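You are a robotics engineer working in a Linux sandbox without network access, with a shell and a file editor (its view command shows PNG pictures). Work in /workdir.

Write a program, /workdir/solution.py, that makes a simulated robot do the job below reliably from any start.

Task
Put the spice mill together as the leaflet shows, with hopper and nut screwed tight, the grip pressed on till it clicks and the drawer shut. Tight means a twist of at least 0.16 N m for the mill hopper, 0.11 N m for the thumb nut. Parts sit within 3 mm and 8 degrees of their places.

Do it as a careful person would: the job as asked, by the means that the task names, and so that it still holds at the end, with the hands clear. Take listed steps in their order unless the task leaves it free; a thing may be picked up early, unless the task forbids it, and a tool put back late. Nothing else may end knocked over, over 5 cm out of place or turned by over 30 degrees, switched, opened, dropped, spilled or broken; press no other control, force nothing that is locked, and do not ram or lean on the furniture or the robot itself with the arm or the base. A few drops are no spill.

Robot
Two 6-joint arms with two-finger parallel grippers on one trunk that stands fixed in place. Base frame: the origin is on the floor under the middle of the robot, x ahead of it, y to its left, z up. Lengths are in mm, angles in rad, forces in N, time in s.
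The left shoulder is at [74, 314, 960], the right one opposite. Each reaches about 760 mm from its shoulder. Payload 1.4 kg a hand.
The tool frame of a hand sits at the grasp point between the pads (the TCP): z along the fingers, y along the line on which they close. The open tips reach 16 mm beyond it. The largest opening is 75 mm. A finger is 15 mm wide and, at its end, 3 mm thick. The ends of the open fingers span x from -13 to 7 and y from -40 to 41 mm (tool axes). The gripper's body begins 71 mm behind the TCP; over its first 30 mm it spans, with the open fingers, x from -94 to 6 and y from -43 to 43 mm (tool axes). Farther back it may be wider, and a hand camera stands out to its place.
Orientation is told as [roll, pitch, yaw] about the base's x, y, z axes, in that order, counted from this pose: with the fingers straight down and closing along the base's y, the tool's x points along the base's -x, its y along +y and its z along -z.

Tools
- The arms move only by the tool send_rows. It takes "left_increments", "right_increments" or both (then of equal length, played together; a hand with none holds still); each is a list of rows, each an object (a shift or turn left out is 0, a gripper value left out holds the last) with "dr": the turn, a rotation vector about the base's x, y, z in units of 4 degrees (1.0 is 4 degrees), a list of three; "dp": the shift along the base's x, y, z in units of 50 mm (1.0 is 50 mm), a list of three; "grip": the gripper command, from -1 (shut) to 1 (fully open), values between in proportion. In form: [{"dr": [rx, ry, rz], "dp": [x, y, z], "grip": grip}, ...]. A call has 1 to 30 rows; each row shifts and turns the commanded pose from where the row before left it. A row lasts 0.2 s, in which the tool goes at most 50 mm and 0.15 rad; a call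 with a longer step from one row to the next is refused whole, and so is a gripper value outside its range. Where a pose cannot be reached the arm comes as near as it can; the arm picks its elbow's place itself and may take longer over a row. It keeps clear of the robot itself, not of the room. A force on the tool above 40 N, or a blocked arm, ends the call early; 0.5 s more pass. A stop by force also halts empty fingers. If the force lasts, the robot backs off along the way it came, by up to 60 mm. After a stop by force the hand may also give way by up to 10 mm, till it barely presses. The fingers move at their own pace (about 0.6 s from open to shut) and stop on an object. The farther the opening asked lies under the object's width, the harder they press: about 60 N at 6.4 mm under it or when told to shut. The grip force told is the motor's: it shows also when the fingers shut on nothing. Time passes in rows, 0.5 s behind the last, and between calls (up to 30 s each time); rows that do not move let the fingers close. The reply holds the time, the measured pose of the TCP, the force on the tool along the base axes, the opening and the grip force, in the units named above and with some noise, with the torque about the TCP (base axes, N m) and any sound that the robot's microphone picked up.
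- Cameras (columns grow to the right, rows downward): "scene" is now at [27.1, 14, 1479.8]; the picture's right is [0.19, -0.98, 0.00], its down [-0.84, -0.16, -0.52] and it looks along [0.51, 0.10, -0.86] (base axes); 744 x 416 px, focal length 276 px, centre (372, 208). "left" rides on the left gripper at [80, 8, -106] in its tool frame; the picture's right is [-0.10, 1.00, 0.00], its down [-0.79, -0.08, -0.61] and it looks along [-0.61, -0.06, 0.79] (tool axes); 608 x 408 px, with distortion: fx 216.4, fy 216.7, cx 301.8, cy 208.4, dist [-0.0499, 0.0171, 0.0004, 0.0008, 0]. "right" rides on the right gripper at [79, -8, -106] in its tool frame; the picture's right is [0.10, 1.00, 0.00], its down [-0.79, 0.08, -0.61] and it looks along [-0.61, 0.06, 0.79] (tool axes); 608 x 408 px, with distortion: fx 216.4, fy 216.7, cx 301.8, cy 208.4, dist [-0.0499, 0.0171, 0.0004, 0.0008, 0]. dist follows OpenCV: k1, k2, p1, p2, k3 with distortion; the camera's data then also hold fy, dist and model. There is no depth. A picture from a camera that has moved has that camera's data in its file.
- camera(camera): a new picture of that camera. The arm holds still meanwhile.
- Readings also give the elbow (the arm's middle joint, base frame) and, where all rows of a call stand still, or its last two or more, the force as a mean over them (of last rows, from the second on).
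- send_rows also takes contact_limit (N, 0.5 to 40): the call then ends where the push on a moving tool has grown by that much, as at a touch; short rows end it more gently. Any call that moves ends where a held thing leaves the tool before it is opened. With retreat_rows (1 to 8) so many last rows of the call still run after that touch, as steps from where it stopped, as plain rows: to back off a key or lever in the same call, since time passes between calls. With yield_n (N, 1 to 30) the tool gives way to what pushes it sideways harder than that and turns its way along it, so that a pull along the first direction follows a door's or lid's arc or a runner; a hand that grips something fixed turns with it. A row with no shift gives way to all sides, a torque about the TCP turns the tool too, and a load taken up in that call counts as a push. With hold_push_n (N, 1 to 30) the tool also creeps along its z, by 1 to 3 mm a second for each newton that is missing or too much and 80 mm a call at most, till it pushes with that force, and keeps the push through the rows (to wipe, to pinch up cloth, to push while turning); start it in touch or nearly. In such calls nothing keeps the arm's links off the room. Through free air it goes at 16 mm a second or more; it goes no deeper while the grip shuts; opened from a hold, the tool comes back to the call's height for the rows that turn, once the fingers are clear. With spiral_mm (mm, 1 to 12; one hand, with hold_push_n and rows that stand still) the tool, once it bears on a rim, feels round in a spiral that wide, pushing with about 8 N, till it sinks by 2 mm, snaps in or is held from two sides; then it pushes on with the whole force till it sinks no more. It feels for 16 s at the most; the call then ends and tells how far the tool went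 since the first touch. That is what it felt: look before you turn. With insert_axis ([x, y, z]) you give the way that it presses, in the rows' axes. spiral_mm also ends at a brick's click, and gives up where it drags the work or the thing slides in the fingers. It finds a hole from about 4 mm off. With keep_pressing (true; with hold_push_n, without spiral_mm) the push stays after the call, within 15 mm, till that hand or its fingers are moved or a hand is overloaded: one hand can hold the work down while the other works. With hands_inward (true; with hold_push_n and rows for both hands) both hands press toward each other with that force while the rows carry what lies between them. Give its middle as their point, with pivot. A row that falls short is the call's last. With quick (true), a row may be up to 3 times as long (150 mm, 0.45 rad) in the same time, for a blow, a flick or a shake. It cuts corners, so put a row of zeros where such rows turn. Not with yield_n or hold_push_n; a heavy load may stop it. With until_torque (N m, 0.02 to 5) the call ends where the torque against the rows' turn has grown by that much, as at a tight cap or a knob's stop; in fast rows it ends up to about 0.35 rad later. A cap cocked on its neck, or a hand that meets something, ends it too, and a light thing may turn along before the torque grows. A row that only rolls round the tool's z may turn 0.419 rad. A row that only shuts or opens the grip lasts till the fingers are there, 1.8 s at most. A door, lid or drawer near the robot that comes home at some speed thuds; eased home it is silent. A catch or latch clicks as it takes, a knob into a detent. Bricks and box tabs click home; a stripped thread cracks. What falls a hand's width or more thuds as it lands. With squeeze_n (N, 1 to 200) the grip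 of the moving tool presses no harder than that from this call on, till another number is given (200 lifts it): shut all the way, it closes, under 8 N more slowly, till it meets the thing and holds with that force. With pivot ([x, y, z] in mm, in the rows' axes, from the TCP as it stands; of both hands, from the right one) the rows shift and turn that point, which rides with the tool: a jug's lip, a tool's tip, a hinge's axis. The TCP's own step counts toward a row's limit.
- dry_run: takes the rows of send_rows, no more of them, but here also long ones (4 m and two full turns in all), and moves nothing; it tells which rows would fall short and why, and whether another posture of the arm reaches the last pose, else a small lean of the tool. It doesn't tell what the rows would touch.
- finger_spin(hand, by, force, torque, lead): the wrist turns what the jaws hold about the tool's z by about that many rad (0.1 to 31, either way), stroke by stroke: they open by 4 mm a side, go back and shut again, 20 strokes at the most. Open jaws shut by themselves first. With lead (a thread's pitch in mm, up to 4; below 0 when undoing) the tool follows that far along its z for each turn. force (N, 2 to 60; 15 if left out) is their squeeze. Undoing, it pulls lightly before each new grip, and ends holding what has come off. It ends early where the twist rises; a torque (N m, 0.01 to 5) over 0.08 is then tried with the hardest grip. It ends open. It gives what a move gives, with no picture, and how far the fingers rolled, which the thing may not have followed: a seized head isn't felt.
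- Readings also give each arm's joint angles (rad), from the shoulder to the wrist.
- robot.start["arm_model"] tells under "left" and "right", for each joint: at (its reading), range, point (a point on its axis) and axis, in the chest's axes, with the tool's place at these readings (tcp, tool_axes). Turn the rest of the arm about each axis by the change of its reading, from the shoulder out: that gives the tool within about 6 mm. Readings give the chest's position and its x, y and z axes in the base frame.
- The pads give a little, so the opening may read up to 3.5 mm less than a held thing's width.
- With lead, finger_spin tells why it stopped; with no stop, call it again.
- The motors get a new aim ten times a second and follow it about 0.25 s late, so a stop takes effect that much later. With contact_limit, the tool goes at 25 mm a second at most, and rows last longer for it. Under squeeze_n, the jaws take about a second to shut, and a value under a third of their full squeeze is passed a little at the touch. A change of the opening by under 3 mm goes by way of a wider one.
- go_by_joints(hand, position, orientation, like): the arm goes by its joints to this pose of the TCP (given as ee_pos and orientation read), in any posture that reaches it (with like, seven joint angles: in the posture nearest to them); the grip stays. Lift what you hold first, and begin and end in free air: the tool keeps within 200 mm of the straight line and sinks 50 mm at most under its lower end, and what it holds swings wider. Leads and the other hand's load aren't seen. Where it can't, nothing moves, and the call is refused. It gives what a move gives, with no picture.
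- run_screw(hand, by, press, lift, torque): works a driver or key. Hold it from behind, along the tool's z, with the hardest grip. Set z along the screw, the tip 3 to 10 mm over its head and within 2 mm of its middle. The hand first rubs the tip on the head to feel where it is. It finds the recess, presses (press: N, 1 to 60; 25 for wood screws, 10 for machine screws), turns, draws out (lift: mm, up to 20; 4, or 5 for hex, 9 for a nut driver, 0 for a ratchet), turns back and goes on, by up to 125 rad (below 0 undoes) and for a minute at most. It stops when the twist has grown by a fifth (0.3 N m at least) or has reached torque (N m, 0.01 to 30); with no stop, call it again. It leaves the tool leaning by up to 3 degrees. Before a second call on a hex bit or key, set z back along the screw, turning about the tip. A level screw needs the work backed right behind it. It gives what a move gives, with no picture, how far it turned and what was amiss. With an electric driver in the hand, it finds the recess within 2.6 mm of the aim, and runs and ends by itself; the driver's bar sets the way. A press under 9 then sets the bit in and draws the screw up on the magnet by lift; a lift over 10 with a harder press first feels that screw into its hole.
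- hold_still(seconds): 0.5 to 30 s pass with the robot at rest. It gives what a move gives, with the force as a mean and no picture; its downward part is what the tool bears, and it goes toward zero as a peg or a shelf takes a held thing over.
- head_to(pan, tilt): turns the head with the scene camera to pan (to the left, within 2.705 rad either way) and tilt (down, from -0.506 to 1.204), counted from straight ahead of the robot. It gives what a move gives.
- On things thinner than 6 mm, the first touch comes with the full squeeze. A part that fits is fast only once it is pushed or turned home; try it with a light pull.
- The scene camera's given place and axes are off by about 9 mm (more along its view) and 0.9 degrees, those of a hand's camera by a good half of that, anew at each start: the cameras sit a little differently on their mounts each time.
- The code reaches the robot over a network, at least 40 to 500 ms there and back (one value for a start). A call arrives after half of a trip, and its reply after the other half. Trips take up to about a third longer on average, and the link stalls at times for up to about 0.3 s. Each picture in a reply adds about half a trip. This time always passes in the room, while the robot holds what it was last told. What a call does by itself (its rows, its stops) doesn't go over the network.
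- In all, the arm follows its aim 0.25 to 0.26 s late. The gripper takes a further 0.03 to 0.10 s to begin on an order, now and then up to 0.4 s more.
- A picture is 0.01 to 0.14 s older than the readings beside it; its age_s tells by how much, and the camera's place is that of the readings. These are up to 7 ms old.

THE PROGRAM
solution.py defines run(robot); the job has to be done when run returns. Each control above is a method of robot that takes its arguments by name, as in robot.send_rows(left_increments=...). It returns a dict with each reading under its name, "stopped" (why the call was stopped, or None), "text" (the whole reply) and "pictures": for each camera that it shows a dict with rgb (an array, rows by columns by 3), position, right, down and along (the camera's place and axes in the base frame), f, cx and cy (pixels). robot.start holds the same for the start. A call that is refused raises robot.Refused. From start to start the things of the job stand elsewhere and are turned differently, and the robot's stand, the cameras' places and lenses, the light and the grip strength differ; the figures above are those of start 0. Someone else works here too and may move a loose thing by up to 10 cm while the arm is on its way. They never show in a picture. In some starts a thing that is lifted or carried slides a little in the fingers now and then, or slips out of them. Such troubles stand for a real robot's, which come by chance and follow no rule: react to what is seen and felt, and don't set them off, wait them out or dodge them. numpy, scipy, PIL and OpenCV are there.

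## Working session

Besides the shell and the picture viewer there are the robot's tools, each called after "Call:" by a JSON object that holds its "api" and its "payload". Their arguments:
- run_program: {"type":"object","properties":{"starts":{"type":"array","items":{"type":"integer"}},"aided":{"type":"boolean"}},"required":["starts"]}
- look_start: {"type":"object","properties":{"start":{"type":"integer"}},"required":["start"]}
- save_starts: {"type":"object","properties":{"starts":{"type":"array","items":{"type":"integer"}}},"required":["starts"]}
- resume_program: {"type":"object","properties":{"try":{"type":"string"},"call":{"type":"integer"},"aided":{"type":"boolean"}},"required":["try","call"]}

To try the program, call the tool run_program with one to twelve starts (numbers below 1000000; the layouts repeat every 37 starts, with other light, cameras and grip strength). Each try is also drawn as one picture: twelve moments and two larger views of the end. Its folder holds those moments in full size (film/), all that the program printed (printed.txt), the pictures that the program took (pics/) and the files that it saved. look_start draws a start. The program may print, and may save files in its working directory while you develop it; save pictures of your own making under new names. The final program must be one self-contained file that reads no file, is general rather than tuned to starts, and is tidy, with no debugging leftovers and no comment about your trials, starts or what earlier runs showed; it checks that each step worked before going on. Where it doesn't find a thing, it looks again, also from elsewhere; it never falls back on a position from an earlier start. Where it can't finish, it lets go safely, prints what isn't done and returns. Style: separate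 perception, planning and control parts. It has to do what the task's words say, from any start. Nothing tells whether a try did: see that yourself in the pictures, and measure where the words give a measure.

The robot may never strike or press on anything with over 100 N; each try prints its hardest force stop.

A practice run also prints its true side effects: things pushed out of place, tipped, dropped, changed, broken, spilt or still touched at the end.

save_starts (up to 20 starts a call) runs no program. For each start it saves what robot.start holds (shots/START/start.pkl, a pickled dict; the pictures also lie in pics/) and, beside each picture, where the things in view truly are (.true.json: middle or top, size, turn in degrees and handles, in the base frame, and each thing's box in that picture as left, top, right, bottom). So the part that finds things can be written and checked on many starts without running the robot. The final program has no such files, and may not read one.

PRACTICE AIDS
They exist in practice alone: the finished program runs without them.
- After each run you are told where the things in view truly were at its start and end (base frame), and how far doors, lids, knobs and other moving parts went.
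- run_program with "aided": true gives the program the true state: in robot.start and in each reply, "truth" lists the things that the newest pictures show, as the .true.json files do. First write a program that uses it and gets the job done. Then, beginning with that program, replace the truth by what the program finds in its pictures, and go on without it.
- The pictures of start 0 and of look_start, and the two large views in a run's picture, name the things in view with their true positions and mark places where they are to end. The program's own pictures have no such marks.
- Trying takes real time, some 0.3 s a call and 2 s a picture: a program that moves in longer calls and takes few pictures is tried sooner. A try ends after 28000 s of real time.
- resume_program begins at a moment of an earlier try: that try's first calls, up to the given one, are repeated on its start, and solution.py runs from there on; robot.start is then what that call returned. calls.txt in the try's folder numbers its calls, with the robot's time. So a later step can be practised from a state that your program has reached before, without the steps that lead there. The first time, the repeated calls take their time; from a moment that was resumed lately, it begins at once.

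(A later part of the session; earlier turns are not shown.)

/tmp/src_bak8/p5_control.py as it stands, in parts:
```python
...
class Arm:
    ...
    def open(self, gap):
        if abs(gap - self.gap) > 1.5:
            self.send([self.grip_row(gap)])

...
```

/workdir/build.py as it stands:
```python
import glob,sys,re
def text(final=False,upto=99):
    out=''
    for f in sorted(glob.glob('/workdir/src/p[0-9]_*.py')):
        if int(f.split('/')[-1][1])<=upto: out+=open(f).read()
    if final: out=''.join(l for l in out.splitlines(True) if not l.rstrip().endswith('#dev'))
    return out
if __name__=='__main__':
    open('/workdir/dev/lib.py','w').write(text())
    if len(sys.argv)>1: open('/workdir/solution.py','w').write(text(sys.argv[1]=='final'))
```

```bash
cd /workdir && sed -n 520,1000p src/p6_job.py
```

```text
        move = self.first_move(in_lane, here) or self.first_move([part], here, goals)
        if move:
            return move
        unhindered = self.first_move([part], here, goals, *others)
        if unhindered:
            here = apply(unhindered.start @ unhindered.grasp.frame, UNDER_HAND)
        neighbours = [other for other in others if norm(others[other] - here) < 130]
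        return self.first_move(sorted(neighbours, key=lambda other: norm(others[other] - here)), here)

    def first_move(self, parts, place, goals=None, *ignored):
        """A move for the first of these parts that has one: toward the mill if the arms' room there is
        given as `goals`, or else aside and clear of a place."""
        world = self.world
        for part, spare in itertools.product(parts, (9.0, 4.5)):
            lift, avoid = self.lift_for(part, world.loose[part].frame), () if goals else [(AROUND, pose(place))]
            move = plan_move(self.mover.spaces(part, *ignored), world, part, lift, goals, avoid, spare)
            if move:
                return move
        return None

    def sweep(self, part):
        """Pushes a part that can't be taken where it lies out into the open."""
        world, mover, planned = self.world, self.mover, self.world.loose[part].frame
        name, first, last = plan_sweep(mover.spaces(), mover.spaces(part), world, part)
        if name is None or world.loose[part].floor not in (BOARD_TOP, TABLE_TOP):
            self.observer.lose(part)
            raise Setback(f"there is no way to take the {part.name} where it seems to lie")
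        spy.sweep(world, part, name, first, last)  #dev
        arm = self.body.arms[name]
        mover.park(self.body.other(arm))
        mover.set_gap(arm, 0)
        mover.travel(arm, shifted(first, HOVER * Z))
        if not self.observer.sight_lying(arm, part):
            return
        change = self.change(part, planned)
        if norm(change[:3]) < 12 and norm(change[3:]) < 0.3:
            self.come_down(arm, shifted(first, change[:3]), 0)
            self.observer.lose(part)
            for frame in np.linspace(first, last, int(norm(last - first) / 25) + 2)[1:]:
                arm.glide(shifted(frame, change[:3]), pace=3, most_lag=15)
            spy.log("swept: miss %s F %s" % ((arm.pose - last)[:3, 3].round(1), arm.reading("ft_force")))  #dev
            arm.glide(shifted(arm.pose, 10 * unit((first - last)[:3, 3])))
            mover.rise(arm, HOVER)

    def change(self, part, planned):
        """The step from the pose that a loose part was planned for to the one that it is seen in."""
        found = self.world.loose[part].frame
        found = aligned(planned, found) if part.is_round else found
        return step_between(planned, found, apply(planned, part.shape.middle))

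    def take(self, arm, move):
        """Takes hold as planned; False if the part turns out to lie so that a new plan is due."""
        part, grasp = move.part, move.grasp
        self.mover.park(self.body.other(arm))
        self.mover.set_gap(arm, max(grasp.gap, 50))
        self.mover.travel(arm, shifted(move.start @ grasp.frame, HOVER * Z))
        if not self.observer.sight_lying(arm, part):
            return False
        change = self.change(part, move.start)
        found = stepped(move.start, change, apply(move.start, part.shape.middle))
        floor, free = self.mover.space(arm, part).clearances(arm.kin.inverse(found @ grasp.frame)[None], grasp.gap)
        if norm(change[:3]) > 18 or norm(change[3:]) > 0.3 or not (floor[0] > -3 and free[0] > 0):
            return False
        self.pinch(arm, part, found, grasp, max(0, -floor[0]))
        self.observer.lose(part)
        return True

    @staticmethod
    def come_down(arm, target, gap):
        """Lowers the empty hand onto a pose; gives by how much it misses that."""
        arm.set_gap(gap)
        arm.settle(shifted(target, 20 * Z), 2.0)
        arm.glide(target, pace=3)
        if 1.8 < norm((arm.pose - target)[:3, 3]) < 8:
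            arm.learn_sag()
            arm.glide(target)
        miss = (arm.pose - target)[:3, 3]
        if norm(miss) > 4.5:
            raise Setback("the fingers met something on their way down")
        return miss

    def pinch(self, arm, part, frame, grasp, higher=0.0):
        """Comes down on a part from above and shuts the fingers on it."""
        target = shifted(frame @ grasp.frame, higher * Z)
        miss = self.come_down(arm, target, grasp.gap)
        in_tool = target[:3, :3].T @ (miss + higher * Z)
        arm.close_on(part, grasp.frame @ pose(in_tool * [1, 0, 1]), grasp.hold.width)
        arm.taken_at = arm.pose
        spy.picked(self.world, arm, miss)  #dev

    def carry(self, arm, frame):
        """Takes the held part to a pose in free air."""
        part = arm.part
        try:
            self.mover.travel(arm, frame @ arm.grasp)
        finally:
            self.observer.last_seen[part] = arm.pose[:3, 3]

    def put_down(self, arm, rest):
        world, part = self.world, arm.part
        self.carry(arm, shifted(rest, 35 * Z))
        self.observer.sight_held(arm, self.body.look(arm.name))
        target = (aligned(arm.held_pose, rest) if part.is_round else rest) @ arm.grasp
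        if arm.kin.slack(arm.kin.inverse(target)) < 0:
            target = shifted(arm.pose, (BOARD_TOP - apply(arm.held_pose, part.shape.corners)[:, 2].min()) * Z)
        arm.settle(shifted(target, 10 * Z), 2.5)
        arm.glide(shifted(target, -3 * Z), pace=4)
        upright = rest[2, 2] > 0.99
        world.loose[part] = Fit(target @ inv(arm.grasp), floor=BOARD_TOP, play=0.004 if upright else 0.1)
        arm.release()
        self.mover.rise(arm, HOVER)
        if not upright:
            self.observer.sight_lying(arm, part)

    def put_away(self, arm):
        """Lays the held part on the nearest free spot that the arm can reach with it, or else back
        where it was taken from."""
        part = arm.part
        rests = np.concatenate([rest_poses(self.world, part, [roll])
                                for roll in (0,) * (part is not spindle) + part.rolls])
        rests = variants(part, rests).reshape(-1, 4, 4)
        grasp = Grasp(part.holds[0], 0, min(75, arm.width + 14), arm.grasp)
        costs = pick_costs(self.mover.space(arm), [grasp], rests, (0, HOVER), 0.75)[0]
        costs += norm(rests[:, :3, 3] - arm.pose[:3, 3], axis=1) / 200 + 3 * (1 - rests[:, 2, 2])
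        if np.isfinite(costs).any():
            return self.put_down(arm, rests[costs.argmin()])
        self.carry(arm, shifted(arm.taken_at, HOVER * Z) @ inv(arm.grasp))
        arm.glide(shifted(arm.taken_at, Z), pace=6)
        arm.release()
        self.mover.rise(arm, HOVER)

    def sight_seat(self, arm):
        """Looks at the held part and the mill.  Gives the case's pose as seen, and the pose that
        the part is to go to: its seat, or for the drawer the start of its way in."""
        world, part, view = self.world, arm.part, self.body.look(arm.name)
        self.observer.sight_held(arm, view)
        case = self.observer.sight_mill(view)
        goal = case @ world.seat(part)
        if arm.held_pose[2, 2] < 0.5:
            raise Setback(f"the {part.name} is the wrong way up")
        if part is drawer:
            goal = drawer_way(case, drawer_side(world.case, arm.kin))[0]
        if part is grip:
            self.observer.sight_crank(view, case)
            goal[:3, 3] = apply(case @ world.mounted[crank], (grip.seat - crank.seat)[:3, 3])
        return case, aligned(arm.held_pose, goal) if part.is_round else goal

    def line_up(self, arm, height):
        """Holds the part this high over its goal, and looks until a picture shows it there."""
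        for _ in range(3):
            case, goal = self.sight_seat(arm)
            change = step_between(arm.held_pose, shifted(goal, height * Z), arm.pose[:3, 3])
            if norm(change[:2]) < 6 and abs(change[2]) < 8 and norm(change[3:]) < 0.07:
                break
            arm.settle(shifted(goal, height * Z) @ arm.grasp, 2.5)
        return case, goal

    def insert_drawer(self, arm, start):
        """Slides the drawer into its opening as far as the fingers that hold it allow."""
        world = self.world
        self.carry(arm, shifted(start, HOVER * Z))
        self.observer.sight_held(arm, self.body.look(arm.name))
        arm.settle(shifted(start, 20 * Z) @ arm.grasp, 3)
        for _ in range(3):
            case, _ = self.line_up(arm, 20)
            way = drawer_way(case, drawer_side(world.case, arm.kin)) @ arm.grasp
            free = np.isfinite(self.mover.space(arm).costs(way, 75))
            way = way[:7 + int(free[7]) + int(free[7:].all())]
            arm.settle(shifted(way[0], 3 * Z))
            for stretch in (way[:7], way[6:]):
                arm.glide(*stretch[:-1], shifted(stretch[-1], 2 * case[:3, 1]), pace=3.5)
                out = drawer.seat[1, 3] - (inv(case) @ arm.held_pose)[1, 3]
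                if out > DRAWER.high[1] - 15 or len(way) == 7:
                    break
            spy.log("drawer out %.1f way %d F %s" % (out, len(way), arm.reading("ft_force")))  #dev
            if out < DRAWER.high[1] - 15:
                world.mounted[drawer] = shifted(drawer.seat, -out * Y)
                arm.release()
                return self.mover.rise(arm, HOVER)
            arm.glide(shifted(arm.pose, -8 * case[:3, 1]), way[0], shifted(way[0], 20 * Z), pace=6)
        raise Setback("the drawer doesn't go into its opening")

    def shut_drawer(self):
        """Pushes the drawer in by its knob until it stops where it is shut."""
        world, observer = self.world, self.observer
        for _ in range(4):
            out = drawer.seat[1, 3] - world.mounted[drawer][1, 3]
            name, grasp, left = plan_shutting(self.mover.spaces(drawer), world.case, out)
            if name is None:
                raise Impasse("the drawer's knob is out of reach")
            arm = self.body.arms[name]
            self.mover.park(self.body.other(arm))
            self.mover.set_gap(arm, max(grasp.gap, 55))
            self.mover.travel(arm, shifted(world.case @ world.mounted[drawer] @ grasp.frame, HOVER * Z))
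            view = self.body.look(name)
            case = observer.sight_mill(view)
            fit = observer.sight_mounted(view, case, drawer)
            spy.log("knob %s gap %.0f p%.0f left %.0f: seen %.2f %s, thought out %.1f" % (name, grasp.gap, np.degrees(grasp.pitch), left, fit.score, fit.frame[:3, 3].round(1), out))  #dev
            point = np.array(grasp.hold.point)
            at = apply(fit.frame if fit.score > 0.4 else world.mounted[drawer], point) - point
            out = self.push_drawer(arm, case, at, grasp, left)
            shut = not left and out < 3.5
            world.mounted[drawer] = drawer.seat if shut else shifted(drawer.seat, -max(out, 2) * Y)
            self.mover.rise(arm, HOVER)
            if shut:
                return
        raise Setback("the drawer doesn't shut")

    def push_drawer(self, arm, case, at, grasp, left):
        """Pushes the drawer from this place until it is `left` short of shut; gives how far out it stays."""
        if grasp.gap:
            self.pinch(arm, drawer, case @ pose(at), grasp)
        else:
            self.come_down(arm, case @ pose(at - 5 * Y) @ grasp.frame, 0)
        held = arm.grasp if arm.part else grasp.frame
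        depths = np.linspace(at[1] + 3, drawer.seat[1, 3] + (-left if left else 12), 5)
        heights = drawer.seat[2, 3] + np.array([1, 2, 2, 2, 2 if left else 5])
        arm.glide(*(case @ pose(np.c_[0 * depths, depths, heights]) @ held), pace=6)
        out = drawer.seat[1, 3] - (inv(case) @ arm.pose @ inv(held))[1, 3]
        spy.log("pushed: out %.1f F %s" % (out, arm.reading("ft_force")))  #dev
        if arm.part:
            arm.release()
        else:
            arm.glide(shifted(arm.pose, -8 * case[:3, 1]))
        return out

    def hover(self, arm, end):
        """Takes the held part to just above where it goes onto the mill."""
        spy.fault(self, arm, end)  #dev
        self.carry(arm, shifted(end, (arm.part.entry + 30) * Z))
        arm.settle(shifted(end, (arm.part.entry + 14) * Z) @ arm.grasp, 4)

    @staticmethod
    def probes(arm):
        """Small shifts to try in turn where a part meets an edge."""
        ahead = level(heading(-arm.pose[:3, 0]))
        return np.array(SEARCH_PATTERN) @ [ahead, np.cross(Z, ahead)]

    def put_on(self, arm, end):
        """Takes the held part over the mill and lets it down, feeling about where it meets an
        edge.  Gives the pose in which it has come to rest.  The nut sinks so little that it takes
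        a picture to tell."""
        part = arm.part
        self.hover(arm, end)
        _, seat = self.line_up(arm, part.entry + 14)
        landing, top = part.thread.length if part.thread else 0, part.entry + 4
        for count, shift in enumerate(self.probes(arm)):
            self.descend(arm, shifted(seat, shift), top, landing)
            spy.log("  lower %s: %.1f F %s" % (SEARCH_PATTERN[count], self.height(arm, seat), arm.reading("ft_force")))  #dev
            if part is crank and 3 < self.height(arm, seat) < 18:
                self.find_square(arm, shifted(seat, shift))
            if part is nut or self.beside(arm, seat) or (self.height(arm, seat) > landing + 2.8 and count % 4 < 2):
                _, seat = self.sight_seat(arm)
                spy.log("  seen at %s" % (arm.held_pose - seat)[:3, 3].round(1))  #dev
            if self.beside(arm, seat):
                spy.log("BESIDE")  #dev
                self.mover.rise(arm, max(6, part.entry + 14 - self.height(arm, seat)))
                _, seat = self.line_up(arm, part.entry + 14)
            elif self.height(arm, seat) < landing + part.leeway:
                return shifted(seat, self.height(arm, seat) * Z)
            top = min(self.height(arm, seat) + 4, part.entry + 4)
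            arm.glide(shifted(arm.pose, 6 * Z))
        raise Setback(f"the {part.name} doesn't go down to its seat")

    def press_on(self, arm, end):
        """Feels for the crank's pin with the grip, lightly as the crank turns away at a push, and
        presses harder and harder until it clicks.  Gives the pose in which the grip is fast."""
        self.hover(arm, end)
        for shift in self.probes(arm):
            _, seat = self.line_up(arm, grip.entry + 12)
            seated = shifted(seat, shift) @ arm.grasp
            arm.settle(shifted(seated, (grip.entry + 4) * Z))
            arm.glide(shifted(seated, 9 * Z), pace=5)
            spy.log("  touch %s: %.1f F %s" % (shift.round(1), self.height(arm, seat), arm.reading("ft_force")))  #dev
            if self.height(arm, seat) < 14.5:
                arm.glide(shifted(seated, -5 * Z), pace=5)
                spy.log("  down: %.1f F %s" % (self.height(arm, seat), arm.reading("ft_force")))  #dev
            for force in (6, 10, 14):
                if -3.5 < self.height(arm, seat) < 14.5 and not self.body.clicked:
                    arm.press(force)
                    spy.log("  press %d: %.1f F %s" % (force, self.height(arm, seat), arm.reading("ft_force")))  #dev
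            arm.relax()
            if self.body.clicked or (abs(self.height(arm, seat)) < 4 and not self.comes_off(arm)):
                return shifted(seat, min(self.height(arm, seat), 2) * Z)
            arm.glide(shifted(arm.pose, (grip.entry + 12 - self.height(arm, seat)) * Z), pace=8)
        raise Setback("the grip doesn't click onto its pin")

    @staticmethod
    def height(arm, seat):
        return (arm.held_pose - seat)[2, 3]

    @staticmethod
    def beside(arm, seat):
        return norm((arm.held_pose - seat)[:2, 3]) > 9

    def descend(self, arm, seat, top, bottom):
        """Lets the held part straight down between two heights, or until something holds it up."""
        arm.settle(shifted(seat, top * Z) @ arm.grasp)
        for height in np.linspace(top, bottom, int((top - bottom) / 25) + 2)[1:]:
            arm.glide(shifted(seat, (height - 6 * (height == bottom)) * Z) @ arm.grasp, pace=4)
            if self.height(arm, seat) > height + 4:
                break

    def find_square(self, arm, seat):
        """Turns the crank to and fro on the spindle's square until it drops, and back again."""
        seated, axis, angle = seat @ arm.grasp, seat[:3, 3], 0.0
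        low, high = self.mover.space(arm).free_turn(shifted(seated, 8 * Z), axis, arm.gap, 0.1)
        for end in [end for end in np.clip([0.9, -0.9, 1.7, -1.7], low, high) if end] + [0.0]:
            dropped = self.height(arm, seat) < 8
            end = 0.0 if dropped else end
            angles = np.linspace(angle, end, int(abs(end - angle) / (0.14 if dropped else 0.06)) + 2)
            arm.glide(*revolved(shifted(seated, (-2 if dropped else 5) * Z), angles, axis))
            spy.log("  square %.2f: %.1f" % (end, self.height(arm, seat)))  #dev
            angle = end
            if self.height(arm, seat) > 22:
                return
            if end == 0:
                break
        arm.glide(shifted(seated, -6 * Z))

    def fasten(self, arm, rest):
        """Makes the held part fast where it rests on the mill and lets go of it.  What hasn't been felt
        to be tight or heard to click is checked by sight."""
        world, part = self.world, arm.part
        if part.thread:
            self.screw(arm, rest)
        world.mounted[part] = world.seat(part)
        if part is grip:
            self.swing_crank(arm)
        arm.release()
        view = None if part.thread or part is grip else self.body.look(arm.name)
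        self.mover.rise(arm, max(35, BOARD_TOP + 205 - arm.pose[2, 3]) if spindle in world.mounted else 40)
        if view:
            self.verify(view, part)

    def screw(self, arm, rest):
        """Screws the held part tight.  For the nut the other hand steadies the crank, and afterwards
        takes it back by as much as it has given way."""
        world, part, start = self.world, arm.part, rest @ arm.grasp
        world.screwed.setdefault(part, 0.0)
        helper = self.steady_crank(arm) if part is nut else None
        steadied = helper and helper.pose
        low, high = self.mover.space(arm).free_turn(start, rest[:3, 3], min(75, arm.width + 13))
        spy.log("strokes %.2f %.2f" % (low, high))  #dev
        if high - low < 0.4:
            raise Setback(f"there is no room to turn the {part.name}")
        tight = Screwing(arm, start, rest[:3, 3], max(low, -2.0), min(high, 2.0), world.screwed).run()
        if not tight:
            if part is hopper and self.comes_off(arm):
                del world.screwed[part]
            raise Setback(f"the {part.name} doesn't get tight")
        if helper:
            arm.release()
            helper.glide(steadied, pace=6)
            helper.set_gap(36)
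            helper.glide(helper.pose @ pose(-HOVER * Z))

    @staticmethod
    def comes_off(arm):
        """Whether a light pull lifts the held part.  Not for the nut: the spindle would come along."""
        before = arm.pose[2, 3]
        arm.glide(shifted(arm.pose, 14 * Z))
        arm.relax()
        return arm.pose[2, 3] > before + 6

    def steady_crank(self, arm):
        """Puts the other hand's fingers on both sides of the crank's end."""
        world, helper = self.world, self.body.other(arm)
        spaces = {arm.name: self.mover.space(arm), helper.name: self.mover.space(helper)}
        _, _, frame, _ = plan_steadying(spaces, world.case @ world.mounted[crank], arm.name)
        if frame is None:
            raise Setback("the crank can't be steadied")
        on_crank = inv(world.case @ world.mounted[crank]) @ frame
        helper.set_gap(44)
        self.mover.travel(helper, frame @ pose(-HOVER * Z))
        case = self.observer.look_at_crank(helper)
        frame = case @ world.mounted[crank] @ on_crank
        helper.set_gap(36)
        helper.settle(frame @ pose(-22 * Z), 2.5)
        helper.settle(frame, 1.8)
        helper.set_gap(23)
        return helper

    def swing_crank(self, arm):
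        """Takes the crank round by its grip toward the direction that the leaflet shows."""
        world = self.world
        for _ in range(3):
            start, axis = arm.pose, self.observer.look_at_crank(arm)[:3, 3]
            angle = np.clip(crank_way(world), *self.mover.space(arm, crank, grip).free_turn(start, axis, 44))
            if abs(angle) < 0.02:
                break
            arm.glide(*revolved(start, np.linspace(0, angle, int(abs(angle) / 0.1) + 2)[1:], axis))
            world.crank_turn += wrap(heading(arm.held_pose[:3, 3] - axis)
                                     - heading((start @ inv(arm.grasp))[:3, 3] - axis))
            world.mounted.update({part: world.seat(part) for part in (crank, grip)})
            spy.log("swung to %.1f" % np.degrees(world.crank_turn))  #dev

    def point_crank(self):
        """Takes new holds on the grip for as long as the crank points elsewhere than on the leaflet."""
        world, mover = self.world, self.mover
        for _ in range(4):
            name, grasp = plan_swing(mover.spaces(crank, grip), world) if abs(world.crank_turn) > 0.1 else (None, None)
            if name is None:
                return
            spy.log("SWING %s p%.0f from %.0f" % (name, np.degrees(grasp.pitch), np.degrees(world.crank_turn)))  #dev
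            arm = self.body.arms[name]
            mover.park(self.body.other(arm))
            mover.set_gap(arm, 50)
            mover.travel(arm, shifted(world.case @ world.seat(grip) @ grasp.frame, HOVER * Z))
            planned, case = world.crank_turn, self.observer.look_at_crank(arm)
            if abs(wrap(world.crank_turn - planned)) < 0.2:
                self.pinch(arm, grip, case @ world.seat(grip), grasp)
                self.swing_crank(arm)
                arm.release()
                mover.rise(arm, HOVER)

    def verify(self, view, part):
        """Checks in a picture that a part sits on its seat; if not, it counts as loose or lost."""
        world, observer = self.world, self.observer
        case = observer.sight_mill(view)
        fit = observer.sight_mounted(view, case, part)
        spy.verified(world, part, fit, (fit.frame - world.seat(part))[:3, 3], angle_between(fit.frame[:3, 2], Z))  #dev
        if observer.sight_crank(view, case) if part is crank else self.is_seated(part, fit):
            return
        fit = observer.look_on_mill(part)
        spy.verified(world, part, fit, (fit.frame - world.seat(part))[:3, 3], angle_between(fit.frame[:3, 2], Z))  #dev
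        if not self.is_seated(part, fit):
            del world.mounted[part]
            if fit.score > part.clear - 0.13:
                world.loose[part] = Fit(world.case @ fit.frame, play=0.05)
            raise Setback(f"the {part.name} is not on its seat")

    def is_seated(self, part, fit):
        """A faint sighting shows that a part is there, but only a clear one how high it sits."""
        too_high = (fit.frame - self.world.seat(part))[2, 3] > 3.7
        return fit.score > part.clear - 0.22 and not (too_high and fit.score > FOUND)

    def inspect(self):
        """A last look at the drawer, which is shut again if it has crept out."""
        world, observer = self.world, self.observer
        front = apply(world.case @ drawer.seat, KNOB[0].point)
        arm = min(self.body.arms.values(), key=lambda arm: abs(unit(front - arm.kin.base) @ world.case[:3, 1] - 0.3))
        for view in observer.look_at(front, 220, 0, [arm]):
            fit = observer.sight_mounted(view, observer.sight_mill(view), drawer)
            out = (drawer.seat - fit.frame)[1, 3]
            spy.log("INSPECT drawer %.2f out %.1f" % (fit.score, out))  #dev
            if fit.score > 0.4 and out > 4:
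                world.mounted[drawer] = shifted(drawer.seat, -out * Y)
                self.shut_drawer()

    def stand_clear(self):
        """Empties the hands and takes them away from the things."""
        try:
            self.free_hands()
        except (Setback, Impasse):
            pass
        for arm in self.body.arms.values():
            try:
                self.mover.park(arm)
            except Setback:
                self.mover.rise(arm, 60)


def run(robot):
    assembler = Assembler(robot)
    try:
        assembler.assemble()
        print("The spice mill is put together.")
    except (Impasse, Setback, robot.Refused) as reason:
        missing = ", ".join(part.name for part in PARTS if part not in assembler.done)
        print(f"Not finished: {reason}. Not done: {missing or 'shutting the drawer'}.")
    assembler.stand_clear()
    spy.end(assembler)  #dev
```

```bash
cd /workdir && python3 build.py dev && python3 dev/names.py | grep -v "unused local"; python3 -c "import ast;ast.parse(open('solution.py').read())"; grep -n "spy" solution.py | head -5
```

```text
stored, never read set()
lines 2900 longest 120
17:import sys; sys.path.insert(0, "/workdir/dev"); import spy; spy.G = globals()  #dev
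1113:    spy.log("leaflet %.2f %s" % (fit.support, (inv(board) @ fit.frame)[:3, 3].round()))  #dev
1730:                spy.log("FELL SHORT by %.1f" % norm((wanted - self.command)[:3, 3]))  #dev
1868:            spy.log("  stroke %.2f h %.1f M %.2f %s" % (self.turned / 2 / np.pi, (self.arm.pose - self.start)[2, 3], self.arm.twist, "STOP" * self.on_ramp), 1 if self.on_ramp else 2)  #dev
1877:            spy.log("  tighten %.2f lag %.1f" % (self.arm.twist, np.degrees(rotvec(self.arm.pose @ inv(revolved(self.start, self.angle, self.centre)))[2])), 2)  #dev
```

Call:
{"api": "run_program", "payload": {"starts": [406,407,408,409,410,411,412,413,414,415,416,1040], "aided": true}}

```text
start 406: the program ran to its end; ended at 636 s after 305 calls; force stops 0; side effects: none; picture: runs/043_start406/film.png
truly, at the start (base frame, mm): spice mill case middle [505.0, -4.0, 796.0], turned -90.0 degrees; spice drawer middle [407.0, -154.0, 774.0], turned -145.0 degrees; ring burr middle [380.0, 305.0, 764.0], turned -161.0 degrees; burr spindle middle [550.0, 156.0, 814.0], turned -90.0 degrees; hopper cover middle [357.0, 80.0, 762.0], turned -180.0 degrees; thrust collar middle [556.0, 297.0, 757.0], turned -26.0 degrees; mill crank middle [525.0, -339.0, 763.0], turned -73.0 degrees; mill hopper middle [473.0, 193.0, 777.0], turned 153.0 degrees; thumb nut middle [325.0, -251.0, 762.0], turned -1.0 degrees; crank grip middle [546.0, -188.0, 771.0], turned 116.0 degrees
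truly, at the end (base frame, mm): spice mill case middle [505.0, -4.0, 796.0], turned -90.0 degrees; spice drawer middle [412.0, -148.0, 774.0], turned -136.0 degrees; ring burr middle [389.0, 298.0, 764.0], turned -174.0 degrees; burr spindle middle [550.0, 156.0, 814.0], turned -90.0 degrees; hopper cover middle [383.0, 69.0, 762.0], turned -175.0 degrees; thrust collar middle [568.0, 245.0, 757.0], turned -31.0 degrees; mill crank middle [566.0, -288.0, 766.0], turned -83.0 degrees; mill hopper middle [481.0, 162.0, 777.0], turned 155.0 degrees; thumb nut middle [322.0, -231.0, 762.0], turned -3.0 degrees; crank grip middle [548.0, -156.0, 771.0], turned 118.0 degrees
Trying again: injected tumble of the ring burr.
Trying again: injected tumble of the thumb nut.
Trying again: injected tumble of the crank.
Trying again: injected tumble of the crank.
Trying again: injected tumble of the collar.
Not finished: scenario over. Not done: drawer, ring burr, spindle, hopper, cover, collar, crank, thumb nut, grip.

start 407: the program ran to its end; ended at 706 s after 349 calls; force stops 0; side effects: none; picture: runs/043_start407/film.png
truly, at the start (base frame, mm): spice mill case middle [469.0, 102.0, 796.0], turned -90.0 degrees; spice drawer middle [375.0, -104.0, 774.0], turned 106.0 degrees; ring burr middle [568.0, 323.0, 764.0], turned 32.0 degrees; burr spindle middle [514.0, 262.0, 814.0], turned -90.0 degrees; hopper cover middle [573.0, 419.0, 762.0], turned 40.0 degrees; thrust collar middle [273.0, 277.0, 757.0], turned -122.0 degrees; mill crank middle [427.0, -213.0, 766.0], turned 162.0 degrees; mill hopper middle [397.0, 443.0, 772.0], turned -97.0 degrees; thumb nut middle [500.0, -77.0, 762.0], turned 115.0 degrees; crank grip middle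 [585.0, -146.0, 771.0], turned -167.0 degrees
truly, at the end (base frame, mm): spice mill case middle [469.0, 102.0, 796.0], turned -90.0 degrees; spice drawer middle [375.0, -104.0, 774.0], turned 106.0 degrees; ring burr middle [571.0, 299.0, 764.0], turned 36.0 degrees; burr spindle middle [477.0, 316.0, 768.0], turned -165.0 degrees; hopper cover middle [573.0, 419.0, 762.0], turned 40.0 degrees; thrust collar middle [288.0, 246.0, 766.0], turned -179.0 degrees; mill crank middle [459.0, -165.0, 766.0], turned -114.0 degrees; mill hopper middle [421.0, 447.0, 768.0], turned 179.0 degrees; thumb nut middle [513.0, -99.0, 762.0], turned 107.0 degrees; crank grip middle [585.0, -146.0, 771.0], turned -167.0 degrees
Trying again: injected tumble of the hopper.
Trying again: injected tumble of the crank.
Trying again: injected tumble of the crank.
Trying again: injected tumble of the collar.
Not finished: scenario over. Not done: drawer, ring burr, spindle, hopper, cover, collar, crank, thumb nut, grip.

start 408: the program ran to its end; ended at 708 s after 317 calls; force stops 0; side effects: none; picture: runs/043_start408/film.png
truly, at the start (base frame, mm): spice mill case middle [469.0, 173.0, 796.0], turned -90.0 degrees; spice drawer middle [340.0, 23.0, 774.0], turned -90.0 degrees; ring burr middle [424.0, 320.0, 764.0], turned 58.0 degrees; burr spindle middle [514.0, 333.0, 814.0], turned -90.0 degrees; hopper cover middle [321.0, 482.0, 762.0], turned 175.0 degrees; thrust collar middle [361.0, 301.0, 757.0], turned -175.0 degrees; mill crank middle [507.0, -33.0, 766.0], turned -167.0 degrees; mill hopper middle [435.0, 429.0, 777.0], turned -70.0 degrees; thumb nut middle [346.0, 238.0, 762.0], turned -39.0 degrees; crank grip middle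 [310.0, -142.0, 771.0], turned 152.0 degrees; pastry board middle [424.0, 173.0, 753.0], turned -90.0 degrees
truly, at the end (base frame, mm): spice mill case middle [469.0, 173.0, 796.0], turned -90.0 degrees; spice drawer middle [344.0, 37.0, 774.0], turned -90.0 degrees; ring burr middle [429.0, 305.0, 764.0], turned 55.0 degrees; burr spindle middle [514.0, 333.0, 814.0], turned -90.0 degrees; hopper cover middle [338.0, 465.0, 762.0], turned 175.0 degrees; thrust collar middle [356.0, 273.0, 757.0], turned 176.0 degrees; mill crank middle [516.0, -15.0, 766.0], turned -132.0 degrees; mill hopper middle [444.0, 388.0, 777.0], turned -76.0 degrees; thumb nut middle [334.0, 161.0, 762.0], turned -69.0 degrees; crank grip middle [343.0, -145.0, 771.0], turned 154.0 degrees
Trying again: injected tumble of the thumb nut.
Trying again: injected tumble of the cover.
Trying again: injected tumble of the crank.
Trying again: injected tumble of the collar.
Not finished: scenario over. Not done: drawer, ring burr, spindle, hopper, cover, collar, crank, thumb nut, grip.

start 409: the program ran to its end; ended at 663 s after 286 calls; force stops 0; side effects: none; picture: runs/043_start409/film.png
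truly, at the start (base frame, mm): spice mill case middle [511.0, -76.0, 796.0], turned -89.0 degrees; spice drawer middle [357.0, -409.0, 772.0], turned -40.0 degrees; ring burr middle [349.0, 216.0, 764.0], turned 104.0 degrees; burr spindle middle [554.0, 84.0, 814.0], turned -89.0 degrees; hopper cover middle [356.0, -29.0, 762.0], turned -137.0 degrees; thrust collar middle [471.0, 181.0, 757.0], turned 30.0 degrees; mill crank middle [576.0, -267.0, 766.0], turned 106.0 degrees; mill hopper middle [433.0, 104.0, 777.0], turned 144.0 degrees; thumb nut middle [343.0, -117.0, 762.0], turned -56.0 degrees; crank grip middle [464.0, -304.0, 771.0], turned -83.0 degrees; pastry board middle [466.0, -77.0, 753.0], turned -89.0 degrees
truly, at the end (base frame, mm): spice mill case middle [511.0, -76.0, 796.0], turned -89.0 degrees; spice drawer middle [346.0, -412.0, 772.0], turned -32.0 degrees; ring burr middle [361.0, 210.0, 764.0], turned 102.0 degrees; burr spindle middle [554.0, 84.0, 814.0], turned -89.0 degrees; hopper cover middle [347.0, -3.0, 762.0], turned -141.0 degrees; thrust collar middle [487.0, 205.0, 757.0], turned 37.0 degrees; mill crank middle [584.0, -267.0, 766.0], turned 91.0 degrees; mill hopper middle [445.0, 114.0, 777.0], turned 151.0 degrees; thumb nut middle [356.0, -146.0, 762.0], turned -65.0 degrees; crank grip middle [474.0, -287.0, 771.0], turned -88.0 degrees
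Trying again: injected tumble of the crank.
Trying again: injected tumble of the ring burr.
Not finished: scenario over. Not done: drawer, ring burr, spindle, hopper, cover, collar, crank, thumb nut, grip.

start 410: the program ran to its end; ended at 663 s after 320 calls; force stops 0; side effects: none; picture: runs/043_start410/film.png
truly, at the start (base frame, mm): spice mill case middle [399.0, 102.0, 796.0], turned -90.0 degrees; spice drawer middle [300.0, -2.0, 774.0], turned -133.0 degrees; ring burr middle [249.0, 407.0, 764.0], turned 163.0 degrees; burr spindle middle [444.0, 262.0, 814.0], turned -90.0 degrees; hopper cover middle [421.0, 350.0, 762.0], turned 121.0 degrees; thrust collar middle [245.0, 223.0, 757.0], turned 159.0 degrees; mill crank middle [429.0, -68.0, 766.0], turned 27.0 degrees; mill hopper middle [294.0, 352.0, 777.0], turned 48.0 degrees; thumb nut middle [390.0, -218.0, 762.0], turned -57.0 degrees; crank grip middle [243.0, -30.0, 771.0], turned 26.0 degrees; pastry board middle [354.0, 102.0, 753.0], turned -90.0 degrees; mill leaflet middle [658.0, 102.0, 873.0], turned -90.0 degrees
truly, at the end (base frame, mm): spice mill case middle [399.0, 102.0, 796.0], turned -90.0 degrees; spice drawer middle [271.0, 5.0, 774.0], turned -144.0 degrees; ring burr middle [276.0, 403.0, 764.0], turned 157.0 degrees; burr spindle middle [384.0, 335.0, 761.0], turned 84.0 degrees; hopper cover middle [408.0, 372.0, 762.0], turned 125.0 degrees; thrust collar middle [266.0, 192.0, 757.0], turned 145.0 degrees; mill crank middle [409.0, -53.0, 766.0], turned 28.0 degrees; mill hopper middle [290.0, 326.0, 780.0], turned 34.0 degrees; thumb nut middle [411.0, -260.0, 750.0], turned 15.0 degrees; crank grip middle [205.0, 23.0,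 765.0], turned -107.0 degrees
Trying again: injected tumble of the grip.
Trying again: injected tumble of the hopper.
Trying again: injected tumble of the crank.
Trying again: injected tumble of the thumb nut.
Not finished: scenario over. Not done: drawer, ring burr, spindle, hopper, cover, collar, crank, thumb nut, grip.

start 411: the program ran to its end; ended at 776 s after 368 calls; force stops 0; side effects: none; picture: runs/043_start411/film.png
truly, at the start (base frame, mm): spice mill case middle [469.0, 31.0, 796.0], turned -90.0 degrees; spice drawer middle [355.0, -150.0, 774.0], turned 74.0 degrees; ring burr middle [508.0, 340.0, 764.0], turned 40.0 degrees; burr spindle middle [514.0, 191.0, 814.0], turned -90.0 degrees; hopper cover middle [355.0, 175.0, 762.0], turned -13.0 degrees; thrust collar middle [508.0, 424.0, 746.0], turned 37.0 degrees; mill crank middle [571.0, -189.0, 766.0], turned 155.0 degrees; mill hopper middle [431.0, 238.0, 777.0], turned -107.0 degrees; thumb nut middle [462.0, -284.0, 762.0], turned 68.0 degrees; crank grip middle [467.0, -212.0, 771.0], turned 178.0 degrees
truly, at the end (base frame, mm): spice mill case middle [470.0, 31.0, 796.0], turned -90.0 degrees; spice drawer middle [452.0, 31.0, 786.0], turned -91.0 degrees; hopper cover middle [475.0, 30.0, 885.0], turned -23.0 degrees; thrust collar middle [475.0, 30.0, 901.0], turned -2.0 degrees; mill crank middle [470.0, -5.0, 919.0], turned -99.0 degrees; mill hopper middle [475.0, 31.0, 854.0], turned -125.0 degrees; thumb nut middle [475.0, 29.0, 935.0], turned -6.0 degrees; crank grip middle [467.0, -212.0, 771.0], turned 178.0 degrees
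Not finished: development limit: time. Not done: thumb nut, grip.

start 412: the program ran to its end; ended at 677 s after 314 calls; force stops 0; side effects: none; picture: runs/043_start412/film.png
truly, at the start (base frame, mm): spice mill case middle [511.0, 63.0, 796.0], turned -90.0 degrees; spice drawer middle [407.0, -132.0, 774.0], turned 38.0 degrees; ring burr middle [593.0, 373.0, 764.0], turned -164.0 degrees; burr spindle middle [556.0, 223.0, 814.0], turned -90.0 degrees; hopper cover middle [346.0, 176.0, 762.0], turned -34.0 degrees; thrust collar middle [452.0, 416.0, 746.0], turned 90.0 degrees; mill crank middle [544.0, -128.0, 766.0], turned -176.0 degrees; mill hopper middle [512.0, 303.0, 777.0], turned -65.0 degrees; thumb nut middle [531.0, -240.0, 762.0], turned -118.0 degrees; crank grip middle [360.0, -197.0, 771.0], turned -139.0 degrees
truly, at the end (base frame, mm): spice mill case middle [511.0, 63.0, 796.0], turned -90.0 degrees; spice drawer middle [415.0, -121.0, 774.0], turned 40.0 degrees; ring burr middle [599.0, 317.0, 764.0], turned -179.0 degrees; burr spindle middle [556.0, 223.0, 814.0], turned -90.0 degrees; hopper cover middle [354.0, 175.0, 762.0], turned -35.0 degrees; thrust collar middle [437.0, 320.0, 757.0], turned 26.0 degrees; mill crank middle [576.0, -129.0, 766.0], turned -84.0 degrees; mill hopper middle [519.0, 330.0, 777.0], turned -69.0 degrees; thumb nut middle [465.0, -205.0, 762.0], turned -118.0 degrees; crank grip middle [362.0, -165.0, 771.0], turned -135.0 degrees
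Trying again: injected tumble of the crank.
Trying again: injected tumble of the cover.
Trying again: injected tumble of the crank.
Not finished: scenario over. Not done: drawer, ring burr, spindle, hopper, cover, collar, crank, thumb nut, grip.

start 413: the program ran to its end; ended at 670 s after 255 calls; force stops 0; side effects: none; picture: runs/043_start413/film.png
truly, at the start (base frame, mm): spice mill case middle [505.0, 66.0, 796.0], turned -90.0 degrees; spice drawer middle [375.0, -84.0, 774.0], turned -90.0 degrees; ring burr middle [337.0, 370.0, 764.0], turned 163.0 degrees; burr spindle middle [550.0, 226.0, 814.0], turned -90.0 degrees; hopper cover middle [385.0, 172.0, 762.0], turned 27.0 degrees; thrust collar middle [492.0, 396.0, 752.0], turned -45.0 degrees; mill crank middle [525.0, -127.0, 766.0], turned -161.0 degrees; mill hopper middle [448.0, 239.0, 777.0], turned 149.0 degrees; thumb nut middle [381.0, -276.0, 750.0], turned 51.0 degrees; crank grip middle [506.0, -221.0, 771.0], turned -141.0 degrees; pastry board middle [460.0, 66.0, 753.0], turned -90.0 degrees
truly, at the end (base frame, mm): spice mill case middle [505.0, 66.0, 796.0], turned -90.0 degrees; spice drawer middle [368.0, -97.0, 774.0], turned -98.0 degrees; ring burr middle [364.0, 357.0, 764.0], turned 167.0 degrees; burr spindle middle [550.0, 226.0, 814.0], turned -90.0 degrees; hopper cover middle [372.0, 161.0, 762.0], turned 33.0 degrees; thrust collar middle [492.0, 396.0, 752.0], turned -45.0 degrees; mill crank middle [519.0, -65.0, 766.0], turned -145.0 degrees; mill hopper middle [448.0, 239.0, 777.0], turned 149.0 degrees; thumb nut middle [381.0, -276.0, 750.0], turned 51.0 degrees; crank grip middle [510.0, -185.0, 771.0], turned -144.0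 degrees
Trying again: injected tumble of the crank.
Trying again: injected tumble of the crank.
Not finished: scenario over. Not done: drawer, ring burr, spindle, hopper, cover, collar, crank, thumb nut, grip.

start 414: the program ran to its end; ended at 666 s after 299 calls; force stops 0; side effects: none; picture: runs/043_start414/film.png
truly, at the start (base frame, mm): spice mill case middle [469.0, 31.0, 796.0], turned -90.0 degrees; spice drawer middle [507.0, -304.0, 772.0], turned 130.0 degrees; ring burr middle [292.0, 268.0, 764.0], turned -51.0 degrees; burr spindle middle [514.0, 191.0, 814.0], turned -90.0 degrees; hopper cover middle [464.0, 365.0, 758.0], turned 100.0 degrees; thrust collar middle [377.0, 358.0, 753.0], turned -28.0 degrees; mill crank middle [329.0, 96.0, 766.0], turned 54.0 degrees; mill hopper middle [366.0, 221.0, 777.0], turned 166.0 degrees; thumb nut middle [337.0, -301.0, 750.0], turned -35.0 degrees; crank grip middle [424.0, -167.0, 771.0], turned -19.0 degrees; pastry board middle [424.0, 31.0, 753.0], turned -90.0 degrees
truly, at the end (base frame, mm): spice mill case middle [469.0, 31.0, 796.0], turned -90.0 degrees; spice drawer middle [514.0, -309.0, 771.0], turned 130.0 degrees; ring burr middle [292.0, 268.0, 764.0], turned -51.0 degrees; burr spindle middle [514.0, 191.0, 814.0], turned -90.0 degrees; hopper cover middle [488.0, 343.0, 762.0], turned 99.0 degrees; thrust collar middle [369.0, 380.0, 754.0], turned -82.0 degrees; mill crank middle [315.0, 89.0, 762.0], turned -14.0 degrees; mill hopper middle [371.0, 188.0, 777.0], turned 163.0 degrees; thumb nut middle [330.0, -319.0, 750.0], turned -32.0 degrees; crank grip middle [454.0, -155.0, 771.0], turned -34.0 degrees
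Trying again: injected tumble of the thumb nut.
Trying again: injected tumble of the collar.
Trying again: injected tumble of the cover.
Trying again: injected tumble of the crank.
Not finished: scenario over. Not done: drawer, ring burr, spindle, hopper, cover, collar, crank, thumb nut, grip.

start 415: the program ran to its end; ended at 622 s after 311 calls; force stops 0; side effects: none; picture: runs/043_start415/film.png
truly, at the start (base frame, mm): spice mill case middle [505.0, -4.0, 796.0], turned -90.0 degrees; spice drawer middle [576.0, -238.0, 774.0], turned 2.0 degrees; ring burr middle [337.0, 34.0, 764.0], turned 152.0 degrees; burr spindle middle [550.0, 156.0, 814.0], turned -90.0 degrees; hopper cover middle [534.0, 252.0, 762.0], turned 145.0 degrees; thrust collar middle [452.0, 135.0, 757.0], turned 90.0 degrees; mill crank middle [455.0, -361.0, 754.0], turned 44.0 degrees; mill hopper middle [451.0, 296.0, 777.0], turned -70.0 degrees; thumb nut middle [406.0, -109.0, 762.0], turned 122.0 degrees; crank grip middle [363.0, -136.0, 771.0], turned -124.0 degrees; pastry board middle [460.0, -4.0, 753.0], turned -90.0 degrees
truly, at the end (base frame, mm): spice mill case middle [505.0, -4.0, 796.0], turned -90.0 degrees; spice drawer middle [518.0, -204.0, 774.0], turned 4.0 degrees; ring burr middle [360.0, 22.0, 764.0], turned 146.0 degrees; burr spindle middle [550.0, 156.0, 814.0], turned -90.0 degrees; hopper cover middle [556.0, 221.0, 762.0], turned 144.0 degrees; thrust collar middle [468.0, 157.0, 757.0], turned 87.0 degrees; mill crank middle [477.0, -389.0, 754.0], turned 82.0 degrees; mill hopper middle [398.0, 248.0, 777.0], turned -81.0 degrees; thumb nut middle [403.0, -106.0, 762.0], turned 131.0 degrees; crank grip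 middle [387.0, -191.0, 771.0], turned -133.0 degrees
Trying again: injected tumble of the crank.
Trying again: injected tumble of the crank.
Trying again: injected tumble of the cover.
Not finished: scenario over. Not done: drawer, ring burr, spindle, hopper, cover, collar, crank, thumb nut, grip.

start 416: the program ran to its end; ended at 642 s after 336 calls; force stops 0; side effects: none; picture: runs/043_start416/film.png
truly, at the start (base frame, mm): spice mill case middle [365.0, -126.0, 796.0], turned 42.0 degrees; spice drawer middle [474.0, -322.0, 774.0], turned 61.0 degrees; ring burr middle [423.0, 328.0, 760.0], turned 81.0 degrees; burr spindle middle [479.0, 156.0, 814.0], turned -90.0 degrees; hopper cover middle [501.0, 235.0, 762.0], turned 54.0 degrees; thrust collar middle [359.0, 177.0, 757.0], turned -147.0 degrees; mill crank middle [339.0, -362.0, 761.0], turned 92.0 degrees; mill hopper middle [299.0, 50.0, 777.0], turned -77.0 degrees; thumb nut middle [261.0, -214.0, 762.0], turned -96.0 degrees; crank grip middle [497.0, -185.0, 771.0], turned -121.0 degrees; pastry board middle [389.0, -4.0, 753.0], turned -90.0 degrees
truly, at the end (base frame, mm): spice mill case middle [365.0, -126.0, 796.0], turned 42.0 degrees; spice drawer middle [479.0, -316.0, 774.0], turned 61.0 degrees; ring burr middle [440.0, 369.0, 752.0], turned -60.0 degrees; burr spindle middle [479.0, 156.0, 814.0], turned -92.0 degrees; hopper cover middle [501.0, 258.0, 762.0], turned 57.0 degrees; thrust collar middle [360.0, 218.0, 757.0], turned -139.0 degrees; mill crank middle [332.0, -375.0, 754.0], turned 115.0 degrees; mill hopper middle [332.0, 29.0, 777.0], turned -77.0 degrees; thumb nut middle [268.0, -179.0, 762.0], turned -93.0 degrees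; crank grip middle [541.0, -190.0, 771.0], turned -132.0 degrees
Trying again: the crank slipped out of the fingers.
Trying again: injected tumble of the ring burr.
Not finished: scenario over. Not done: drawer, ring burr, spindle, hopper, cover, collar, crank, thumb nut, grip.

start 1040: the program ran to its end; ended at 772 s after 355 calls; force stops 0; side effects: none; picture: runs/043_start1040/film.png
truly, at the start (base frame, mm): spice mill case middle [469.0, 31.0, 796.0], turned -90.0 degrees; spice drawer middle [355.0, -150.0, 774.0], turned 75.0 degrees; ring burr middle [508.0, 340.0, 764.0], turned 40.0 degrees; burr spindle middle [514.0, 191.0, 814.0], turned -90.0 degrees; hopper cover middle [355.0, 175.0, 762.0], turned -13.0 degrees; thrust collar middle [508.0, 424.0, 746.0], turned 37.0 degrees; mill crank middle [571.0, -189.0, 766.0], turned 155.0 degrees; mill hopper middle [431.0, 238.0, 777.0], turned -107.0 degrees; thumb nut middle [462.0, -284.0, 762.0], turned 68.0 degrees; crank grip middle [467.0, -212.0, 771.0], turned 178.0 degrees; pastry board middle [424.0, 31.0, 753.0], turned -90.0 degrees
truly, at the end (base frame, mm): spice mill case middle [469.0, 31.0, 796.0], turned -90.0 degrees; spice drawer middle [452.0, 31.0, 786.0], turned -90.0 degrees; hopper cover middle [475.0, 31.0, 885.0], turned -22.0 degrees; thrust collar middle [475.0, 31.0, 901.0], turned 8.0 degrees; mill crank middle [472.0, -5.0, 919.0], turned -95.0 degrees; mill hopper middle [474.0, 31.0, 854.0], turned -127.0 degrees; thumb nut middle [475.0, 30.0, 938.0], turned 74.0 degrees; crank grip middle [467.0, -212.0, 771.0], turned 178.0 degrees
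Trying again: the ring burr slipped out of the fingers.
Trying again: the collar slipped out of the fingers.
Not finished: development limit: time. Not done: thumb nut, grip.
```

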